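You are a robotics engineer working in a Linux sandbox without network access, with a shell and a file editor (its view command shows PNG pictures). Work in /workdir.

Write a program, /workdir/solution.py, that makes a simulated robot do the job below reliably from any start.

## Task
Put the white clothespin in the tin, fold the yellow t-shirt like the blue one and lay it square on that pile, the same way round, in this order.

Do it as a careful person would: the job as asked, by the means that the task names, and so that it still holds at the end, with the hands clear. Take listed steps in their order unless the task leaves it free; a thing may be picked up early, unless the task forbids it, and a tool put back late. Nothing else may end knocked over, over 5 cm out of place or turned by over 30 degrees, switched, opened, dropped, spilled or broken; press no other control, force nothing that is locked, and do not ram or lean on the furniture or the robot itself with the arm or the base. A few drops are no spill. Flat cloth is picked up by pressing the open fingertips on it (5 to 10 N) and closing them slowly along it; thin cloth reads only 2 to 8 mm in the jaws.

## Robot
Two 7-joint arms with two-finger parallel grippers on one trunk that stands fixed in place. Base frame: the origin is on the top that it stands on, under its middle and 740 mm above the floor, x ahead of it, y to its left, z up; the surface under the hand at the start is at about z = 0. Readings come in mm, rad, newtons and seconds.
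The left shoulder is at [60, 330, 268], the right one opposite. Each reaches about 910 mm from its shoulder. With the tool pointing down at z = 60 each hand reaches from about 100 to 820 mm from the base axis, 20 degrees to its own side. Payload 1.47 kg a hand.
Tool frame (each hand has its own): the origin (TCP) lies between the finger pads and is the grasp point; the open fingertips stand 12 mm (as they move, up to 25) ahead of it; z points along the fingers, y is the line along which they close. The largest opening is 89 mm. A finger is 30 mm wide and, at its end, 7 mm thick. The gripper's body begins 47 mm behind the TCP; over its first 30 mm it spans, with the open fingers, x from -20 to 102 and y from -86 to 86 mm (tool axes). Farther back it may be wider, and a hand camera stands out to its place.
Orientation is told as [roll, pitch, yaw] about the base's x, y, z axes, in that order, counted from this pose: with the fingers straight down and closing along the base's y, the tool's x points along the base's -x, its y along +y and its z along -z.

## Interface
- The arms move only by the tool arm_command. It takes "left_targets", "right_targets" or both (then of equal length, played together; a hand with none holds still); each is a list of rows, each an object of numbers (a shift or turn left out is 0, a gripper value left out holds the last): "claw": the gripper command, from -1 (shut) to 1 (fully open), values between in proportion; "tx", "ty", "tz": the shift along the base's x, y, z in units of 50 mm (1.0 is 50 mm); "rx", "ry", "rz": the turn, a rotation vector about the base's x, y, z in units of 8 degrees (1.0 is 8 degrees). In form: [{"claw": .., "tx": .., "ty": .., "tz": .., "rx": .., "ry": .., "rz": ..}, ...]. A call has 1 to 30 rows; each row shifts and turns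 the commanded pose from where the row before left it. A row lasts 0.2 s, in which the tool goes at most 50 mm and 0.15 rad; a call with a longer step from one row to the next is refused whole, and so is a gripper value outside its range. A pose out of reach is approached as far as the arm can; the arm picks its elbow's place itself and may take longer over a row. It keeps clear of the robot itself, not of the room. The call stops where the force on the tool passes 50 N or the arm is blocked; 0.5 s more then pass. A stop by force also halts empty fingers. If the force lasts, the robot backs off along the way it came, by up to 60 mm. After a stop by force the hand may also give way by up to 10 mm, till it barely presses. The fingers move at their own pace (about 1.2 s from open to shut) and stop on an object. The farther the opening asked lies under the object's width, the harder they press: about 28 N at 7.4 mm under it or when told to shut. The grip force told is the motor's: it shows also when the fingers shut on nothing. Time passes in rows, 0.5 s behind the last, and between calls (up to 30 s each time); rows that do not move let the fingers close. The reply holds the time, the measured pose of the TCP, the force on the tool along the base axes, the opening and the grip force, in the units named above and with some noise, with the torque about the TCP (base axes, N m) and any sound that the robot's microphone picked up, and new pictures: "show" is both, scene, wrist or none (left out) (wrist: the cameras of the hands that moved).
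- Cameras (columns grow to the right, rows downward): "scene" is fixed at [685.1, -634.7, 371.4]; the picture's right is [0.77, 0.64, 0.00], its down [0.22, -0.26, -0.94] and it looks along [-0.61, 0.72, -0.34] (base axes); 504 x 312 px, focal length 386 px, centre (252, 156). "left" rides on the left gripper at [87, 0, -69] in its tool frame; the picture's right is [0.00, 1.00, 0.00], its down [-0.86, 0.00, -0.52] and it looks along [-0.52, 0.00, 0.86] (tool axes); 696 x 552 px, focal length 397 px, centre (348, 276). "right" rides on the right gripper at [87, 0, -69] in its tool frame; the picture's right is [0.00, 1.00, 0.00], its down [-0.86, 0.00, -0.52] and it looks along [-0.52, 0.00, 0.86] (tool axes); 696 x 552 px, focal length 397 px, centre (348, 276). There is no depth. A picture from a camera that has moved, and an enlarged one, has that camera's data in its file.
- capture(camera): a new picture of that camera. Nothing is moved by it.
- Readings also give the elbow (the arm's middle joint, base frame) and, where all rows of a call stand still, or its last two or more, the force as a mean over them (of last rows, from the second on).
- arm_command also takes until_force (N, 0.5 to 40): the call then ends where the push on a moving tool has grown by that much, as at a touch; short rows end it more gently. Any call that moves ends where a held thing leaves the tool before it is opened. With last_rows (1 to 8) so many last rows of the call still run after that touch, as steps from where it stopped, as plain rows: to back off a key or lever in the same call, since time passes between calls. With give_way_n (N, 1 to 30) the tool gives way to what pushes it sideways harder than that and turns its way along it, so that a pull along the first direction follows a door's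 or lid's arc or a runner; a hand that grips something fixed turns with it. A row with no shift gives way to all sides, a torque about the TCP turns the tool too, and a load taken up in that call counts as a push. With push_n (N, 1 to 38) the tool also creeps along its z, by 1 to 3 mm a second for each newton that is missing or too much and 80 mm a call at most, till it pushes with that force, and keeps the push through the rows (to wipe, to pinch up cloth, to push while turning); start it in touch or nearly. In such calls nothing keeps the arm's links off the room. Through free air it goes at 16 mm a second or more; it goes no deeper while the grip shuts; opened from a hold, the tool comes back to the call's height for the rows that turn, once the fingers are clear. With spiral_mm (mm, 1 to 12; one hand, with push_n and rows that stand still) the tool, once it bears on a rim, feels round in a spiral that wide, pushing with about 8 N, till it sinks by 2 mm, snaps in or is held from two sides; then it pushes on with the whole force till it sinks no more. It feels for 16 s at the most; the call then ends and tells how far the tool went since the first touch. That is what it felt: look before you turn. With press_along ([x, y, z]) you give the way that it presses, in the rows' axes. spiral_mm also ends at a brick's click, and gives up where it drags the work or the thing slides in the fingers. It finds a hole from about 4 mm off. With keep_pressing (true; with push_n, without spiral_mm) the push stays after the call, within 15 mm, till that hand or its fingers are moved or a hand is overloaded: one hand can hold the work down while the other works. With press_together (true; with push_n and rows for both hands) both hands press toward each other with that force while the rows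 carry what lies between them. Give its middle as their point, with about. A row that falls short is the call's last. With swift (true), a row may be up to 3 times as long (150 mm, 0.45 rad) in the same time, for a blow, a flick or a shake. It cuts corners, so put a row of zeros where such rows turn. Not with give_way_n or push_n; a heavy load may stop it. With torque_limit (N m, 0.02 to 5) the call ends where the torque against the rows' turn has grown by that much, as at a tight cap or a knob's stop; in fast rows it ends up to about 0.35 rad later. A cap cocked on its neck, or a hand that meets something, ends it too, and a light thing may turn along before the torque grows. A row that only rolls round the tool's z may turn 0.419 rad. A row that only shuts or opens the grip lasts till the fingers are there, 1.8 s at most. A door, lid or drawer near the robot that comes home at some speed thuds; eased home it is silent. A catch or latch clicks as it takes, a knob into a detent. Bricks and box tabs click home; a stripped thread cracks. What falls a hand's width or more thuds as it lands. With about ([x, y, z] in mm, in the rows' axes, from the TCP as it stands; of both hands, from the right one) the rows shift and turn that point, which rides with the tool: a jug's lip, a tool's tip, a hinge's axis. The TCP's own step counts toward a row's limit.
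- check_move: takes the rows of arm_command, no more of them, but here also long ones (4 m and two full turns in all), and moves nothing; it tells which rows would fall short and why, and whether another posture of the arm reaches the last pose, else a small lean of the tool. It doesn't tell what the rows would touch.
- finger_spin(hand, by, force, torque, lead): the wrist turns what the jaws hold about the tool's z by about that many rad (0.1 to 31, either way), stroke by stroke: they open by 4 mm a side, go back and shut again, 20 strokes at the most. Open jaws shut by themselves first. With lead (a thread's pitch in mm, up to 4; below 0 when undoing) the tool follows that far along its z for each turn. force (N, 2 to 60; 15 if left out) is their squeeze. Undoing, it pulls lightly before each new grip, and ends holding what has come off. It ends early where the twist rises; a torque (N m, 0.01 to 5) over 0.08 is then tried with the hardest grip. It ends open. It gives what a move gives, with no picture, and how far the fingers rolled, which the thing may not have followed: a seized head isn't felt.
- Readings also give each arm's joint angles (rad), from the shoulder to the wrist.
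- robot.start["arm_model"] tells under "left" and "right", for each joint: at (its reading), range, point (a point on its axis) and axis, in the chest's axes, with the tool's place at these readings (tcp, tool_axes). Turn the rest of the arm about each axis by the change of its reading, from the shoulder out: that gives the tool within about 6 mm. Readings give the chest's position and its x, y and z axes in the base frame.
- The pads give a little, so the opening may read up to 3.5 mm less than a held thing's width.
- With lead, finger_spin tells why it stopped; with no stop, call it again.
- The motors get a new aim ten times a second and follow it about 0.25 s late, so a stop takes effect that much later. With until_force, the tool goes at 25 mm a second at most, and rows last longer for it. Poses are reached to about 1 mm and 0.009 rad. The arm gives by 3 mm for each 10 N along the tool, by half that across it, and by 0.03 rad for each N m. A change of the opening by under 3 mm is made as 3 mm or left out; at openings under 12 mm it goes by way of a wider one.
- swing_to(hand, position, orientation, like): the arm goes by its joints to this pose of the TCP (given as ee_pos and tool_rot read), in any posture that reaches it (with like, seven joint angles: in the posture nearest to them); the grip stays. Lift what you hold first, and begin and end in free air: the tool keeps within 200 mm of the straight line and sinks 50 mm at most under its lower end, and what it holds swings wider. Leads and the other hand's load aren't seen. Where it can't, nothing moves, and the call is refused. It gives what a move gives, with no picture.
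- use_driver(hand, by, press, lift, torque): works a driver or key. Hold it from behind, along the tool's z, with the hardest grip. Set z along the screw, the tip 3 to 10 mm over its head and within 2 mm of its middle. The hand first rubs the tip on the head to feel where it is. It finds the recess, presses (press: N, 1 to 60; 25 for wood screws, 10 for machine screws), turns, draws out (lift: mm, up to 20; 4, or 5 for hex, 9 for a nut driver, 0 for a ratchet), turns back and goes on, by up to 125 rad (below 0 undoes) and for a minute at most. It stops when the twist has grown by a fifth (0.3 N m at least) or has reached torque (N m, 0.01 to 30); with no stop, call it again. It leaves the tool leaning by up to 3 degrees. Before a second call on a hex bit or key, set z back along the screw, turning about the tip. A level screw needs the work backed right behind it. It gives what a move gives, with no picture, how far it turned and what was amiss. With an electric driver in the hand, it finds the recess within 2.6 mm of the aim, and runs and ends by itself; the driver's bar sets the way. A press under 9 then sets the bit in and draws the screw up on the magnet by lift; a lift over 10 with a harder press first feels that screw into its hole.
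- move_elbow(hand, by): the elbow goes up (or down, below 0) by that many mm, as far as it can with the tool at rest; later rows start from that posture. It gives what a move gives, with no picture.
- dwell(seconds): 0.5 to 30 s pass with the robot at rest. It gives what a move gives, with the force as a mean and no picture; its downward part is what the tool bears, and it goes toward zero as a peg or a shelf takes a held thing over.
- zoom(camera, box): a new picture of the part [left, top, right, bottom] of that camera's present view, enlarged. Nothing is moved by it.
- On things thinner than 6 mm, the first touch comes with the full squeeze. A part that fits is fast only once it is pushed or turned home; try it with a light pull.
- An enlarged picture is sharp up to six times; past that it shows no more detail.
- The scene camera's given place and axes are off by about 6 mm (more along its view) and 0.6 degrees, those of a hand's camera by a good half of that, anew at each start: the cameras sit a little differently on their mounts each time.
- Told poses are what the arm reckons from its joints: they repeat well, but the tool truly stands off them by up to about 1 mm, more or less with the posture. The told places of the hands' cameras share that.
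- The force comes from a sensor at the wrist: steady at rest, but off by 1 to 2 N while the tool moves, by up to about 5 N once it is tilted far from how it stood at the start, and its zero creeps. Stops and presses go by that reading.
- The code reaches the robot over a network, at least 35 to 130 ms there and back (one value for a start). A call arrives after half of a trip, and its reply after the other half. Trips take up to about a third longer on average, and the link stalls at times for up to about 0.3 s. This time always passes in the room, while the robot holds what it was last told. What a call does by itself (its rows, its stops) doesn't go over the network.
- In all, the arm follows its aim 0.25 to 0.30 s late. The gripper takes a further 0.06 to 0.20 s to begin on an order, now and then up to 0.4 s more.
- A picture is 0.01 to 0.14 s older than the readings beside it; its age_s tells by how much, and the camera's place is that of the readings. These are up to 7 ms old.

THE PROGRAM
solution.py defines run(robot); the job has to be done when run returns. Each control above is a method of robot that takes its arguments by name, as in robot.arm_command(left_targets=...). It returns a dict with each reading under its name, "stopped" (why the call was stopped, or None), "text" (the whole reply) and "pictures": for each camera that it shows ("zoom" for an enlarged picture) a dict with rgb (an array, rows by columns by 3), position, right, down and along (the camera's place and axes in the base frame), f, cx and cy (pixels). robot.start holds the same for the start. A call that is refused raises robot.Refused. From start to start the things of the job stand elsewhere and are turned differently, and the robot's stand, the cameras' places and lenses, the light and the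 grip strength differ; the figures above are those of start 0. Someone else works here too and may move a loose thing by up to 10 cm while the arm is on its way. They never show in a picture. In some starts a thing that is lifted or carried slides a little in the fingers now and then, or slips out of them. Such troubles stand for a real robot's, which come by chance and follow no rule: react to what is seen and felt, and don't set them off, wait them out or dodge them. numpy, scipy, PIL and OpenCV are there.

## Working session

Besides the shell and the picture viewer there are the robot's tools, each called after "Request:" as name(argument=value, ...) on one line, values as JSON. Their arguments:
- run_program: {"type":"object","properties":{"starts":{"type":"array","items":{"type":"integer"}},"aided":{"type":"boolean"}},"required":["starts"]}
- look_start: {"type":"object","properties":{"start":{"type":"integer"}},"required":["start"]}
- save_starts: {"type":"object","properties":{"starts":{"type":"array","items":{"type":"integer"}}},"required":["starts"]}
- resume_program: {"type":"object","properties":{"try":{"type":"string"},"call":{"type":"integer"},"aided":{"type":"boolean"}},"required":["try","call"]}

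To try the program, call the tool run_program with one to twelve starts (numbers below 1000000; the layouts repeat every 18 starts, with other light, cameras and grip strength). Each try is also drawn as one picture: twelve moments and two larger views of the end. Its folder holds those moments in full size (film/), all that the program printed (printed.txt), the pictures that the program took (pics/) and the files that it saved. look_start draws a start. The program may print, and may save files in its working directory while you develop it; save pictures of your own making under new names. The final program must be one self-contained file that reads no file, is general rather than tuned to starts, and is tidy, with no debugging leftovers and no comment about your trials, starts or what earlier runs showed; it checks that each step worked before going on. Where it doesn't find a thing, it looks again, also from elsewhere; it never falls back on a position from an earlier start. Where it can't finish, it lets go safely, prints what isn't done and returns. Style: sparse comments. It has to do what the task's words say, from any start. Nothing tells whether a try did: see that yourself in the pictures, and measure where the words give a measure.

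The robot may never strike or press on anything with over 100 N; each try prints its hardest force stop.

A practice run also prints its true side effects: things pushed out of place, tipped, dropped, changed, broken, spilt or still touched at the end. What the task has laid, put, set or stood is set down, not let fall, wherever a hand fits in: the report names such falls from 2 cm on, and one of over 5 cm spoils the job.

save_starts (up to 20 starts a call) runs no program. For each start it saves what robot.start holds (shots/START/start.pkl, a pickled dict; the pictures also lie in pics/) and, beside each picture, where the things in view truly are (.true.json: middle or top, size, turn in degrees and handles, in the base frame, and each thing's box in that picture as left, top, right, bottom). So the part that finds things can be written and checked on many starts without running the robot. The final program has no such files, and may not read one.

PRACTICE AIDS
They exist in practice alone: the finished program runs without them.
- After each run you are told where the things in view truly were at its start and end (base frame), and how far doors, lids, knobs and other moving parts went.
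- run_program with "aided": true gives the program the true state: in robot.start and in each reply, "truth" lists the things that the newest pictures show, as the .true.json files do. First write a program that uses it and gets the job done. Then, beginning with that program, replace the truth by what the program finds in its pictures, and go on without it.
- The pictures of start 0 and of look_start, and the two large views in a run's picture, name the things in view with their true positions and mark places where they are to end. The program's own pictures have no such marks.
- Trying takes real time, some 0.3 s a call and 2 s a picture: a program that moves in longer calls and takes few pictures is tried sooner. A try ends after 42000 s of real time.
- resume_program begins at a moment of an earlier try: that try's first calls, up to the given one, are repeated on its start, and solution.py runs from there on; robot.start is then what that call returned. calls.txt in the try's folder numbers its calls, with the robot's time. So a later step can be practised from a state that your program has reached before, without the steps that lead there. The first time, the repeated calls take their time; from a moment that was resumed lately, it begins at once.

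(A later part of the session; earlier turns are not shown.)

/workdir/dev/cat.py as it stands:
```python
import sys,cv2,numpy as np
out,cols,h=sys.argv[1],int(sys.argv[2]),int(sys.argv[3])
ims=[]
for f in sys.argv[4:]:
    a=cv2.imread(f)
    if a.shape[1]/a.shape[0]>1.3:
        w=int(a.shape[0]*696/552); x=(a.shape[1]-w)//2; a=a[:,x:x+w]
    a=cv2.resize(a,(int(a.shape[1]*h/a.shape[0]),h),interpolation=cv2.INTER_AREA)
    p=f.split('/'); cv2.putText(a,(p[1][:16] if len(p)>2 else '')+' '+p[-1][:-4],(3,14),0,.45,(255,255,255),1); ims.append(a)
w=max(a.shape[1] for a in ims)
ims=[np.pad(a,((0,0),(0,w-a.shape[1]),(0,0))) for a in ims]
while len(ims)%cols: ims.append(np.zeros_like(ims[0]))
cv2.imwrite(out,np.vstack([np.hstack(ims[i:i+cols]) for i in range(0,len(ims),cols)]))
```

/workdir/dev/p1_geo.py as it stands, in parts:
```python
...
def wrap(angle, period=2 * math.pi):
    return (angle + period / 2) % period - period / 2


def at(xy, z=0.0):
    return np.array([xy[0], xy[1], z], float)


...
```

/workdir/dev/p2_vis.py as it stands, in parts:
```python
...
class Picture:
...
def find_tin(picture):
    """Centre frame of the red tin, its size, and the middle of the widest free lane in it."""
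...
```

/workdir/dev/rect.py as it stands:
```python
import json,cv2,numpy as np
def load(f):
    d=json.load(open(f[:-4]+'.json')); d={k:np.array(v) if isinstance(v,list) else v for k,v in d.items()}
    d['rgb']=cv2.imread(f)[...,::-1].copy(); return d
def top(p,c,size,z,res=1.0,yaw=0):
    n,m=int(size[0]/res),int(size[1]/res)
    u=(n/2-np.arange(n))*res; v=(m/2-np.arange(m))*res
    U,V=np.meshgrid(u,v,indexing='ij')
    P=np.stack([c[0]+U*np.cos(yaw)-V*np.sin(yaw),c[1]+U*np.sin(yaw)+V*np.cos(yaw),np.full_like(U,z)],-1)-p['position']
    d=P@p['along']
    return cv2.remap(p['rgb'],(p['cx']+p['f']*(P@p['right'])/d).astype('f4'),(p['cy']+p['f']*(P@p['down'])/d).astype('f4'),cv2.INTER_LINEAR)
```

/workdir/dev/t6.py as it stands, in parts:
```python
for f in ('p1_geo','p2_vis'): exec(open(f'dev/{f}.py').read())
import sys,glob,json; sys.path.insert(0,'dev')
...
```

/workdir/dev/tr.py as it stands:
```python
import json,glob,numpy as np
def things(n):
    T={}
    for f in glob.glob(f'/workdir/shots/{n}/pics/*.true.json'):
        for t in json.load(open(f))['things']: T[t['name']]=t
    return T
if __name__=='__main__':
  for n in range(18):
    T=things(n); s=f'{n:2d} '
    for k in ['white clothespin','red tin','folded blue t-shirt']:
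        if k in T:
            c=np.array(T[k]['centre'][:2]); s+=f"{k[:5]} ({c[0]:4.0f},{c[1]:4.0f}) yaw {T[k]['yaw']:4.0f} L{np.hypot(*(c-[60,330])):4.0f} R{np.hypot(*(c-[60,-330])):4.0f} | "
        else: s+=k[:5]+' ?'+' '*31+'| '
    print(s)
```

Request:
run_program(starts=[36,41,43,48,50,52])

```text
start 36: the program ran to its end; ended at 47 s after 38 calls; force stops 0; side effects: none; picture: runs/012_start36/film.png
truly, at the start (base frame, mm): white clothespin middle [358.0, -301.0, 8.0], turned 19.0 degrees; tin top [224.0, 244.0, 4.0], turned -75.0 degrees; yellow t-shirt middle [416.0, -39.0, 2.0], its own corners (two of the hem, then the upper outer ends) [[166.0, 98.0, 2.0], [206.0, -233.0, 2.0], [561.0, -276.0, 3.0], [499.0, 225.0, 3.0]], the middle of its top edge [617.0, -15.0, 2.0], 100% lying open; spout cup middle [235.0, -378.0, 14.0], turned -90.0 degrees; folded blue t-shirt middle [467.0, 365.0, 31.0], turned -95.0 degrees; drinking disc middle [375.0, -443.0, 11.0], turned -90.0 degrees; folded green t-shirt middle [465.0, 364.0, 10.0], turned -98.0 degrees; red tin middle [224.0, 244.0, 18.0], turned -75.0 degrees; pump cover middle [220.0, -452.0, 15.0], turned -90.0 degrees; pump motor middle [225.0, -515.0, 11.0], turned -90.0 degrees
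truly, at the end (base frame, mm): white clothespin middle [215.0, 241.0, 12.0], turned 107.0 degrees; tin top [224.0, 244.0, 4.0], turned -75.0 degrees; yellow t-shirt middle [416.0, -39.0, 2.0], its own corners (two of the hem, then the upper outer ends) [[166.0, 98.0, 2.0], [206.0, -233.0, 2.0], [561.0, -276.0, 3.0], [499.0, 225.0, 3.0]], the middle of its top edge [617.0, -15.0, 2.0], 100% lying open; drinking disc middle [375.0, -443.0, 11.0], turned -90.0 degrees; spout cup middle [235.0, -378.0, 14.0], turned -90.0 degrees; pump cover middle [220.0, -452.0, 15.0], turned -90.0 degrees; pump motor middle [225.0, -515.0, 11.0], turned -90.0 degrees; fountain bowl middle [310.0, -650.0, 30.0], turned -90.0 degrees

start 41: the program ran to its end; ended at 108 s after 117 calls; force stops 0; side effects: none; picture: runs/012_start41/film.png
truly, at the start (base frame, mm): white clothespin middle [45.0, 98.0, 8.0], turned -93.0 degrees; yellow t-shirt middle [416.0, 261.0, 2.0], its own corners (two of the hem, then the upper outer ends) [[166.0, 398.0, 2.0], [207.0, 67.0, 2.0], [561.0, 24.0, 3.0], [500.0, 525.0, 3.0]], the middle of its top edge [618.0, 285.0, 2.0], 100% lying open; folded blue t-shirt middle [488.0, 653.0, 31.0], turned -99.0 degrees; folded green t-shirt middle [486.0, 652.0, 10.0], turned -102.0 degrees; drinking disc middle [375.0, -143.0, 11.0], turned -90.0 degrees; spout cup middle [235.0, -78.0, 14.0], turned -90.0 degrees; pink clothespin middle [144.0, 608.0, 12.0], turned -87.0 degrees; red tin middle [118.0, 599.0, 18.0], turned -90.0 degrees; pump cover middle [220.0, -152.0, 15.0], turned -90.0 degrees; pump motor middle [225.0, -215.0, 11.0], turned -90.0 degrees
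truly, at the end (base frame, mm): white clothespin middle [45.0, 98.0, 8.0], turned -93.0 degrees; yellow t-shirt middle [416.0, 261.0, 2.0], its own corners (two of the hem, then the upper outer ends) [[166.0, 398.0, 2.0], [207.0, 67.0, 2.0], [561.0, 24.0, 3.0], [500.0, 525.0, 3.0]], the middle of its top edge [618.0, 285.0, 2.0], 100% lying open; spout cup middle [235.0, -78.0, 14.0], turned -90.0 degrees; fountain bowl middle [310.0, -350.0, 30.0], turned -90.0 degrees; fountain leaflet middle [604.0, -400.0, 133.0], turned -90.0 degrees; pump cover middle [220.0, -152.0, 15.0], turned -90.0 degrees; filter holder middle [375.0, -560.0, 11.0], turned -65.0 degrees; foam sleeve middle [225.0, -563.0, 13.0], turned -90.0 degrees; pump motor middle [225.0, -215.0, 11.0], turned -90.0 degrees; drinking disc middle [375.0, -143.0, 11.0], turned -90.0 degrees; charcoal cartridge middle [225.0, -642.0, 8.0], turned -90.0 degrees

start 43: the program ran to its end; ended at 49 s after 46 calls; force stops 0; side effects: none; picture: runs/012_start43/film.png
truly, at the start (base frame, mm): white clothespin middle [323.0, -314.0, 8.0], turned 24.0 degrees; tin top [62.0, 167.0, 4.0], turned -71.0 degrees; yellow t-shirt middle [366.0, -89.0, 2.0], its own corners (two of the hem, then the upper outer ends) [[116.0, 48.0, 2.0], [157.0, -283.0, 2.0], [511.0, -326.0, 3.0], [449.0, 175.0, 3.0]], the middle of its top edge [567.0, -65.0, 2.0], 100% lying open; drinking disc middle [325.0, -493.0, 11.0], turned -90.0 degrees; folded blue t-shirt middle [406.0, 299.0, 31.0], turned -75.0 degrees; spout cup middle [185.0, -428.0, 14.0], turned -90.0 degrees; folded green t-shirt middle [405.0, 308.0, 10.0], turned -78.0 degrees; pump cover middle [170.0, -502.0, 15.0],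 turned -90.0 degrees; pump motor middle [175.0, -565.0, 11.0], turned -90.0 degrees; fountain leaflet middle [554.0, -750.0, 133.0], turned -90.0 degrees; fountain bowl middle [260.0, -700.0, 30.0], turned -90.0 degrees
truly, at the end (base frame, mm): white clothespin middle [51.0, 166.0, 12.0], turned 110.0 degrees; tin top [62.0, 167.0, 4.0], turned -71.0 degrees; yellow t-shirt middle [366.0, -89.0, 2.0], its own corners (two of the hem, then the upper outer ends) [[116.0, 48.0, 2.0], [157.0, -283.0, 2.0], [511.0, -326.0, 3.0], [449.0, 175.0, 3.0]], the middle of its top edge [567.0, -65.0, 2.0], 100% lying open; red tin middle [62.0, 167.0, 18.0], turned -71.0 degrees; pink clothespin middle [84.0, 185.0, 12.0], turned -68.0 degrees; folded blue t-shirt middle [406.0, 299.0, 31.0], turned -75.0 degrees; folded green t-shirt middle [405.0, 308.0, 10.0], turned -78.0 degrees

start 48: the program ran to its end; ended at 164 s after 166 calls; force stops 0; side effects: none; picture: runs/012_start48/film.png
truly, at the start (base frame, mm): white clothespin middle [241.0, -373.0, 8.0], turned 173.0 degrees; tin top [278.0, 208.0, 4.0], turned -66.0 degrees; yellow t-shirt middle [416.0, -89.0, 2.0], its own corners (two of the hem, then the upper outer ends) [[166.0, 48.0, 2.0], [206.0, -283.0, 2.0], [561.0, -326.0, 3.0], [499.0, 175.0, 3.0]], the middle of its top edge [617.0, -65.0, 2.0], 100% lying open; spout cup middle [235.0, -428.0, 14.0], turned -90.0 degrees; red tin middle [278.0, 208.0, 18.0], turned -66.0 degrees; drinking disc middle [375.0, -493.0, 11.0], turned -90.0 degrees; pink clothespin middle [298.0, 228.0, 12.0], turned -63.0 degrees; pump cover middle [220.0, -502.0, 15.0], turned -90.0 degrees; folded blue t-shirt middle [509.0, 299.0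, 31.0], turned -82.0 degrees; folded green t-shirt middle [509.0, 307.0, 10.0], turned -84.0 degrees
truly, at the end (base frame, mm): white clothespin middle [270.0, 204.0, 12.0], turned -68.0 degrees; tin top [278.0, 208.0, 4.0], turned -66.0 degrees; yellow t-shirt middle [416.0, -89.0, 2.0], its own corners (two of the hem, then the upper outer ends) [[166.0, 48.0, 2.0], [206.0, -283.0, 2.0], [561.0, -326.0, 3.0], [499.0, 175.0, 3.0]], the middle of its top edge [617.0, -65.0, 2.0], 100% lying open; red tin middle [278.0, 208.0, 18.0], turned -66.0 degrees; pink clothespin middle [298.0, 228.0, 12.0], turned -63.0 degrees; folded blue t-shirt middle [509.0, 299.0, 31.0], turned -82.0 degrees; folded green t-shirt middle [509.0, 307.0, 10.0], turned -84.0 degrees

start 50: the program ran to its end; ended at 56 s after 48 calls; force stops 0; side effects: none; picture: runs/012_start50/film.png
truly, at the start (base frame, mm): white clothespin middle [65.0, -178.0, 8.0], turned -2.0 degrees; yellow t-shirt middle [366.0, 11.0, 2.0], its own corners (two of the hem, then the upper outer ends) [[116.0, 148.0, 2.0], [157.0, -183.0, 2.0], [511.0, -226.0, 3.0], [449.0, 275.0, 3.0]], the middle of its top edge [567.0, 35.0, 2.0], 100% lying open; folded blue t-shirt middle [488.0, 399.0, 31.0], turned -93.0 degrees; folded green t-shirt middle [486.0, 399.0, 10.0], turned -95.0 degrees; pink clothespin middle [271.0, 395.0, 12.0], turned -114.0 degrees; red tin middle [244.0, 398.0, 18.0], turned -117.0 degrees; spout cup middle [185.0, -328.0, 14.0], turned -90.0 degrees
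truly, at the end (base frame, mm): white clothespin middle [235.0, 398.0, 12.0], turned -117.0 degrees; tin top [244.0, 398.0, 4.0], turned -117.0 degrees; yellow t-shirt middle [366.0, 11.0, 2.0], its own corners (two of the hem, then the upper outer ends) [[116.0, 148.0, 2.0], [157.0, -183.0, 2.0], [511.0, -226.0, 3.0], [449.0, 275.0, 3.0]], the middle of its top edge [567.0, 35.0, 2.0], 100% lying open; drinking disc middle [325.0, -393.0, 11.0], turned -90.0 degrees; spout cup middle [185.0, -328.0, 14.0], turned -90.0 degrees; pump cover middle [170.0, -402.0, 15.0], turned -90.0 degrees; pump motor middle [175.0, -465.0, 11.0], turned -90.0 degrees; fountain bowl middle [260.0, -600.0, 30.0], turned -90.0 degrees; fountain leaflet middle [554.0, -650.0, 133.0], turned -90.0 degrees

start 52: the program ran to its end; ended at 56 s after 50 calls; force stops 0; side effects: none; picture: runs/012_start52/film.png
truly, at the start (base frame, mm): white clothespin middle [73.0, -89.0, 8.0], turned 149.0 degrees; yellow t-shirt middle [416.0, 61.0, 2.0], its own corners (two of the hem, then the upper outer ends) [[166.0, 198.0, 2.0], [206.0, -133.0, 2.0], [561.0, -176.0, 3.0], [500.0, 325.0, 3.0]], the middle of its top edge [618.0, 85.0, 2.0], 100% lying open; folded blue t-shirt middle [464.0, 468.0, 31.0], turned -91.0 degrees; folded green t-shirt middle [463.0, 470.0, 10.0], turned -94.0 degrees; pink clothespin middle [230.0, 391.0, 12.0], turned -73.0 degrees; red tin middle [207.0, 375.0, 18.0], turned -76.0 degrees
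truly, at the end (base frame, mm): white clothespin middle [199.0, 371.0, 12.0], turned 103.0 degrees; tin top [207.0, 375.0, 4.0], turned -76.0 degrees; yellow t-shirt middle [416.0, 61.0, 2.0], its own corners (two of the hem, then the upper outer ends) [[166.0, 198.0, 2.0], [206.0, -133.0, 2.0], [561.0, -176.0, 3.0], [500.0, 325.0, 3.0]], the middle of its top edge [618.0, 85.0, 2.0], 100% lying open; drinking disc middle [375.0, -343.0, 11.0], turned -90.0 degrees; pump motor middle [225.0, -415.0, 11.0], turned -90.0 degrees; pump cover middle [220.0, -352.0, 15.0], turned -90.0 degrees; fountain bowl middle [310.0, -550.0, 30.0], turned -90.0 degrees; spout cup middle [235.0, -278.0, 14.0], turned -90.0 degrees
```

```bash
cd /workdir; ls runs | tail -8; echo ---36; cut -c1-170 runs/012_start36/log.txt; echo ---41; head -32 runs/012_start41/log.txt | cut -c1-170; echo ---48; grep -v "^[0-9]" runs/012_start48/log.txt | cut -c1-80 | tr '\n' ';' | sed 's/  */ /g' | cut -c1-3000
```

```text
010_start25
010_start32
012_start36
012_start41
012_start43
012_start48
012_start50
012_start52
---36
5.3 w19   l [285, 329, 373] f=[0.0, 0.2, 0.1] w=88.8 r [285, -199, 372] f=[0.0, 0.1, -0.1] w=88.8
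   find_pin None
   find_tin Tin(F(224,247,-74) 127x87 lane -10)
   find_pin F(359,-297,20)
7.0 w29   l [351, 397, 305] f=[0.1, 0.0, -0.4] w=88.8
10.2 w40   r [211, 201, 152] f=[0.1, 0.2, -0.2] w=88.8
   find_tin Tin(F(222,244,-74) 125x85 lane -9)
14.5 w57   r [311, -303, 131] f=[0.0, 0.1, -0.2] w=88.8
   find_pin F(356,-298,20)
16.1 w64   r [357, -298, 72] f=[-0.1, 0.1, -0.2] w=60.0
   find_pin F(357,-299,20)
17.8 w72   r [356, -299, 35] f=[-0.2, 0.0, -0.1] w=32.1
20.0 w79 ['until_force']  r [358, -298, 5] f=[-0.1, 0.3, -0.1] w=32.1
21.4 w85   r [358, -298, 5] f=[-0.2, 0.2, -0.2] w=15.6
22.6 w92   r [357, -299, 56] f=[-0.2, 0.1, -0.2] w=15.6
   pick_pin True
26.6 w112   r [214, 242, 55] f=[0.2, 0.0, -0.1] w=15.6
   find_tin Tin(F(222,246,-74) 122x84 lane -9)
27.7 w119   r [213, 242, 57] f=[-0.3, 0.0, -0.1] w=15.6
29.9 w129 ['until_force']  r [214, 242, 18] f=[-0.2, 0.0, 0.0] w=15.6
31.9 w138 ['until_force'] stopped in row 7 (right hand): the force on the tool changed by as much as was a r [214, 241, 9] f=[-0.2, 0.0, 0.3] w=15.6
32.9 w142   r [214, 241, 9] f=[-0.3, 0.0, 0.0] w=26.4
34.3 w146   r [214, 241, 56] f=[-0.1, 0.0, 0.0] w=26.4
   set_pin_down True
35.5 w149   r [213, 241, 130] f=[0.0, 0.2, 0.1] w=26.4
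37.1 w153   r [209, 197, 152] f=[-0.2, 0.0, -0.1] w=88.8
   find_pin F(213,241,-73)
   find_tin Tin(F(222,244,-74) 125x85 lane -9)
   pin_is_in_tin True
DONE
39.8 w162   l [422, 481, 372] f=[-0.4, 0.4, 0.0] w=88.8 r [422, -31, 372] f=[0.2, -0.1, -0.1] w=88.8
   find_yellow F(385,127,0)
   find_blue F(468,368,0)
42.7 w170   r [349, -395, 304] f=[-0.3, 0.2, -0.1] w=88.8
44.2 w175   l [420, 367, 282] f=[-0.5, 0.2, -0.2] w=88.8
   find_pile Cloth(F(360,376,-4) 215x174 v -89..90)
46.4 w182   l [336, 127, 442] f=[-0.4, 0.6, 0.0] w=88.8
{'left': [[0.6, -0.8, -1.3], [0.5, -0.9, -1.3], [0.6, -0.9, -1.2]], 'right': [[-0.5, 1.1, 8.2], [-0.6, 0.9, 8.1], [-0.4, 1.1, 8.3]]}
---41
5.2 w20   l [285, 330, 371] f=[0.2, 0.2, -0.7] w=88.8 r [286, -200, 373] f=[0.6, 0.2, -0.4] w=88.8
   find_pin F(39,89,89)
   find_tin Tin(F(120,598,-90) 127x86 lane -9)
7.2 w29   r [350, -396, 306] f=[-0.1, 0.2, 0.3] w=88.8
9.8 w39   l [109, 551, 151] f=[0.1, 0.7, -0.4] w=88.8
   find_tin Tin(F(118,598,90) 125x85 lane 9)
15.2 w60   l [41, 112, 139] f=[0.3, 0.0, 0.1] w=88.8
   find_pin F(44,99,88)
   pick_pin False
19.5 w83   l [286, 329, 372] f=[0.2, 0.2, -0.4] w=88.8 r [286, -199, 372] f=[0.4, 0.0, 0.1] w=88.8
   find_pin F(39,93,-90)
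   find_tin Tin(F(117,593,90) 124x83 lane 9)
21.5 w92   r [349, -396, 305] f=[-0.1, 0.8, 0.1] w=88.8
24.9 w105   l [107, 547, 153] f=[0.0, 0.4, -0.8] w=88.8
   find_tin Tin(F(118,598,90) 125x85 lane 9)
30.0 w125   l [40, 116, 139] f=[0.2, 0.0, 0.0] w=88.8
   find_pin F(44,99,88)
   pick_pin False
33.4 w142   l [216, 90, 372] f=[-0.2, 0.5, -0.5] w=88.8 r [266, -450, 373] f=[0.3, 0.0, 0.0] w=88.8
   find_pin F(44,95,86)
   find_tin None
   find_tin None
38.0 w155   l [245, 600, 372] f=[0.4, 0.5, -0.2] w=88.8 r [216, -61, 373] f=[0.1, -0.1, 0.0] w=88.8
   find_tin Tin(F(117,596,90) 127x84 lane 9)
40.4 w162   r [350, -397, 304] f=[-0.3, 0.0, 0.0] w=88.8
43.0 w169   l [107, 548, 151] f=[0.5, 0.6, -0.9] w=88.8
   find_tin Tin(F(118,598,90) 125x85 lane 9)
48.5 w184   l [46, 118, 140] f=[0.4, -0.3, -0.2] w=88.8
   find_pin F(43,99,88)
   pick_pin False
52.6 w201   l [215, 90, 372] f=[0.1, 0.5, -0.4] w=88.8 r [265, -450, 372] f=[0.3, 0.4, 0.1] w=88.8
   find_pin F(45,95,87)
---48
 find_pin None; find_tin Tin(F(278,213,-66) 124x85 lane -10); find_pin F(240,-368,-7); find_tin Tin(F(276,208,-67) 124x84 lane -9); find_pin F(241,-371,-8); find_pin F(242,-372,-8); pick_pin True; find_tin Tin(F(277,210,-67) 123x83 lane -9); set_pin_down True; find_pin None; find_tin Tin(F(277,208,-67) 125x85 lane -27); find_pin None; find_tin Tin(F(278,209,-66) 125x82 lane -26); pin_is_in_tin False; find_pin F(269,206,-68); find_tin Tin(F(279,213,-66) 124x83 lane -10); find_pin None; find_tin Tin(F(277,209,-66) 125x85 lane -10); find_pin None; find_tin Tin(F(277,209,-66) 125x81 lane -11); pin_is_in_tin False; find_tin Tin(F(276,209,-66) 126x85 lane -25); find_pin None; find_pin None; find_pin None; find_tin Tin(F(277,207,-67) 125x84 lane -8); find_pin None; find_pin None; find_pin None; find_pin None; find_pin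 None; find_pin F(269,204,-69); find_pin None; find_tin Tin(F(277,209,-65) 125x84 lane -28); find_pin None; find_tin Tin(F(275,208,-66) 124x84 lane -24); pin_is_in_tin False; find_tin Tin(F(276,208,-67) 124x84 lane -27); find_pin None; find_pin None; find_pin None; find_tin Tin(F(277,207,-67) 125x84 lane -9); find_pin None; find_pin None; find_pin None; find_pin None; find_pin None; find_pin F(269,204,-69); find_pin None; find_tin Tin(F(276,209,-67) 125x85 lane -26); find_pin None; find_tin Tin(F(277,209,-66) 124x82 lane -28); pin_is_in_tin False; find_tin Tin(F(276,208,-67) 125x85 lane -25); find_pin None; find_pin None; find_pin None; find_tin None; find_pin None; find_tin None; find_pin F(269,204,-68); find_tin Tin(F(278,210,-66) 126x85 lane -10); find_pin None; find_tin Tin(F(276,209,-66) 125x85 lane -21); find_pin None; find_tin Tin(F(275,209,-66) 125x84 lane -29); pin_is_in_tin False; find_tin Tin(F(276,208,-67) 125x85 lane -9); find_pin None; find_pin None; find_pin None; find_tin None; find_pin None; find_tin None; find_pin F(269,204,-68); find_tin Tin(F(278,210,-67) 126x86 lane -10); find_pin None; find_tin Tin(F(277,208,-67) 125x85 lane -15); find_pin None; find_tin Tin(F(276,209,-66) 125x81 lane -26); pin_is_in_tin False; find_tin Tin(F(276,209,-67) 125x85 lane -28); find_pin None; find_pin None; find_pin F(273,202,-69); find_tin Tin(F(281,214,-67) 122x84 lane -15); find_pin None; find_tin Tin(F(276,209,-66) 125x84 lane -15); find_pin None; find_tin Tin(F(276,209,-65) 126x85 lane -24); pin_is_in_tin False; find_tin Tin(F(276,209,-66) 125x85 lane -9); find_pin None; find_pin None;FAIL the clothespin did not get into the tin;{'left': [[0.8, 1.4, -7.3], [0.7, 1.8, -7.0], [0.8, 1.6, -6.9], [0.8, 1.4, -7.3];
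```

```bash
cd /workdir; ls runs/012_start48/pics | grep png | head -16 | tr '\n' ' '; ls runs/012_start41/pics | grep png | head -9 | tr '\n' ' '; python3 dev/cat.py out/a.png 4 300 $(ls runs/012_start48/pics/*_right.png | sed -n '3,8p') $(ls runs/012_start41/pics/*_left.png | sed -n '4,4p') runs/012_start41/film/02*.png; python3 -c "
import json,glob
for f in glob.glob('shots/5/pics/*.true.json'): print([ (t['name'],t['centre']) for t in json.load(open(f))['things']])"
```

```text
000_left.png 000_right.png 000_scene.png 003_left.png 004_right.png 009_right.png 014_right.png 018_right.png 027_right.png 038_right.png 041_right.png 043_left.png 048_right.png 052_right.png 055_right.png 058_right.png 000_left.png 000_right.png 000_scene.png 003_left.png 007_left.png 013_left.png 022_left.png 027_left.png 033_left.png Traceback (most recent call last):
  File "<string>", line 3, in <module>
    for f in glob.glob('shots/5/pics/*.true.json'): print([ (t['name'],t['centre']) for t in json.load(open(f))['things']])
                                                                       ~^^^^^^^^^^
KeyError: 'centre'
```

View /workdir/out/a.png

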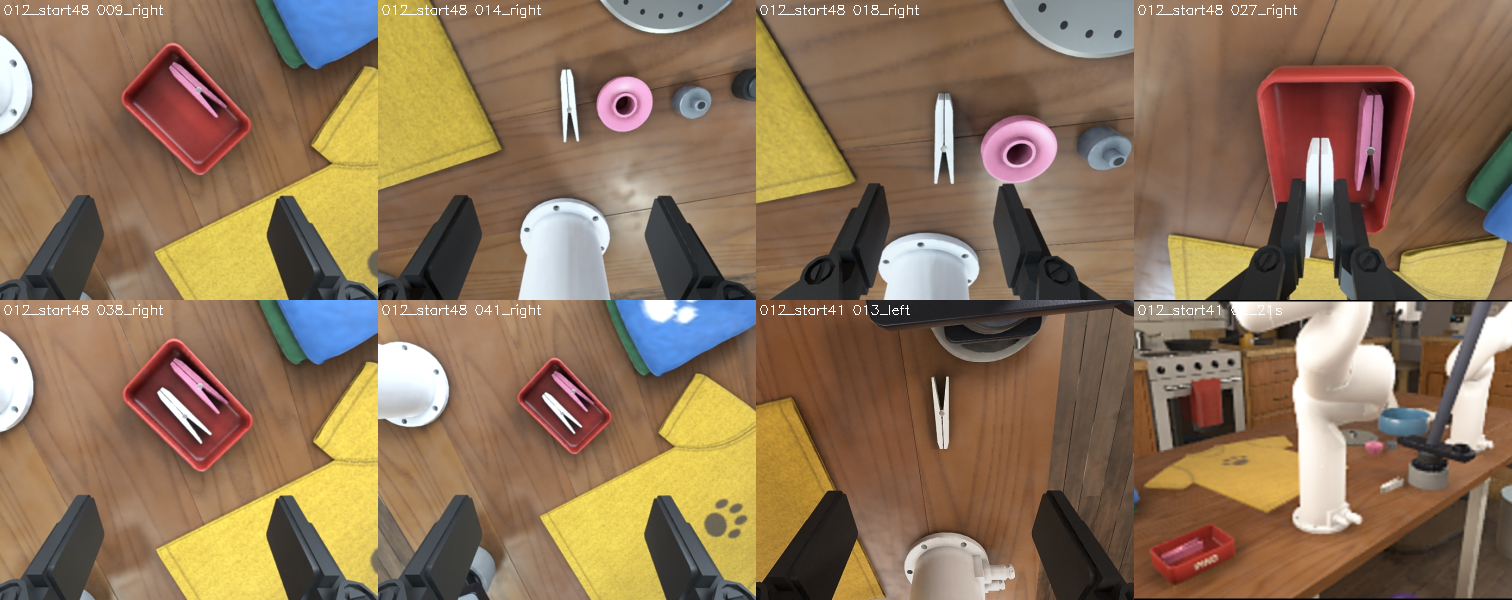

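```bash
cd /workdir; cat > dev/t7.py <<'EOF'
for f in ('p1_geo','p2_vis'): exec(open(f'dev/{f}.py').read())
import sys,glob; sys.path.insert(0,'dev')
from rect import load
from tr import things
def px(p,q):
    q=(q-p.position)@p.axes; return (p.centre+p.f*q[:2]/q[2])
for d in sorted(glob.glob('runs/012*')):
    n=int(d.split('start')[1])%18; T=things(n); k=0
    for f in sorted(glob.glob(d+'/pics/*.png')):
        if 'scene' in f or '000_' in f: continue
        p=Picture(load(f))
        if not 200<p.position[2]<300: continue
        tin=find_tin(p)
        if not tin: continue
        F=tin.frame; u,v=np.meshgrid(np.arange(-45,46,1.),np.arange(-36,37,1.))
        q=np.array([px(p,at(F(a,b),18)) for a,b in zip(u.ravel(),v.ravel())]).round().astype(int)
        H,S,V=(x[q[:,1],q[:,0]] for x in (wrap(p.hue,360),p.saturation,p.value)); pale=V*(1-S)
        tinm=pale<np.median(pale); wh=(S<.22)&(V>.5); pk=(S>.22)&(H<np.median(H[tinm])-9)&(V>np.median(V[tinm]))
        g=lambda m:[np.percentile(x[m],[5,50,95]).round(2).tolist() for x in (H.round(),S,V)] if m.sum()>100 else None
        print(f[5:].replace('pics/',''),'tin',g(tinm),'\n    pink',pk.sum(),g(pk),'white',wh.sum(),g(wh)); k+=1
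        if k==2: break
EOF
python3 dev/t7.py
```

```text
012_start36/008_right.png tin [[-5.0, 3.0, 4.0], [0.6, 0.67, 0.71], [0.15, 0.49, 0.6]] 
    pink 924 [[-22.0, -20.0, -13.0], [0.37, 0.4, 0.5], [0.54, 0.81, 0.94]] white 26 None
012_start36/036_right.png tin [[-4.0, 3.0, 5.0], [0.56, 0.64, 0.7], [0.15, 0.36, 0.5]] 
    pink 998 [[-22.0, -20.0, -11.0], [0.37, 0.4, 0.53], [0.44, 0.81, 0.95]] white 995 [[7.0, 29.0, 42.3], [0.02, 0.03, 0.13], [0.59, 0.95, 0.98]]
012_start41/007_left.png tin [[0.0, 5.0, 6.0], [0.6, 0.67, 0.75], [0.17, 0.48, 0.57]] 
    pink 883 [[-14.0, -13.0, -8.0], [0.39, 0.42, 0.53], [0.54, 0.86, 0.94]] white 29 None
012_start41/027_left.png tin [[-1.0, 5.0, 6.0], [0.58, 0.67, 0.74], [0.16, 0.45, 0.54]] 
    pink 885 [[-13.0, -12.0, -7.0], [0.4, 0.43, 0.53], [0.51, 0.79, 0.88]] white 25 None
012_start43/008_right.png tin [[-4.0, 3.0, 4.0], [0.62, 0.69, 0.73], [0.13, 0.44, 0.51]] 
    pink 900 [[-21.0, -20.0, -12.0], [0.38, 0.42, 0.53], [0.5, 0.68, 0.79]] white 29 None
012_start43/038_right.png tin [[-1.0, 4.0, 6.0], [0.61, 0.69, 0.77], [0.12, 0.31, 0.42]] 
    pink 1077 [[-22.0, -20.0, -10.0], [0.39, 0.42, 0.54], [0.4, 0.66, 0.82]] white 926 [[9.0, 25.0, 33.0], [0.03, 0.05, 0.13], [0.56, 0.9, 0.93]]
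012_start48/009_right.png tin [[-10.0, 1.0, 2.0], [0.55, 0.6, 0.64], [0.15, 0.51, 0.61]] 
    pink 977 [[-35.0, -30.0, -10.0], [0.28, 0.35, 0.44], [0.58, 0.82, 0.94]] white 37 None
012_start48/038_right.png tin [[-14.0, 0.0, 1.0], [0.42, 0.54, 0.6], [0.16, 0.41, 0.53]] 
    pink 1023 [[-39.0, -30.0, -13.1], [0.27, 0.34, 0.45], [0.5, 0.87, 1.0]] white 1055 [[-177.0, -89.0, 147.3], [0.0, 0.0, 0.12], [0.61, 0.99, 1.0]]
012_start50/010_left.png tin [[-1.0, 5.0, 6.0], [0.58, 0.65, 0.85], [0.13, 0.34, 0.44]] 
    pink 900 [[-15.0, -14.0, -8.0], [0.41, 0.43, 0.53], [0.42, 0.72, 0.82]] white 22 None
012_start50/046_left.png tin [[0.0, 6.0, 7.0], [0.57, 0.63, 0.83], [0.12, 0.25, 0.32]] 
    pink 941 [[-16.0, -14.0, -7.0], [0.41, 0.43, 0.53], [0.35, 0.67, 0.78]] white 904 [[19.0, 33.0, 36.0], [0.11, 0.12, 0.18], [0.54, 0.76, 0.81]]
012_start52/010_left.png tin [[-9.0, 4.0, 5.0], [0.58, 0.68, 0.74], [0.24, 0.51, 0.62]] 
    pink 790 [[-20.0, -18.0, -11.0], [0.37, 0.4, 0.47], [0.56, 0.74, 0.89]] white 31 None
012_start52/048_left.png tin [[-7.0, 4.0, 6.0], [0.56, 0.65, 0.73], [0.26, 0.42, 0.52]] 
    pink 795 [[-20.0, -18.0, -10.0], [0.38, 0.41, 0.5], [0.48, 0.72, 0.9]] white 1212 [[9.0, 38.0, 60.0], [0.01, 0.05, 0.21], [0.54, 0.91, 1.0]]
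```

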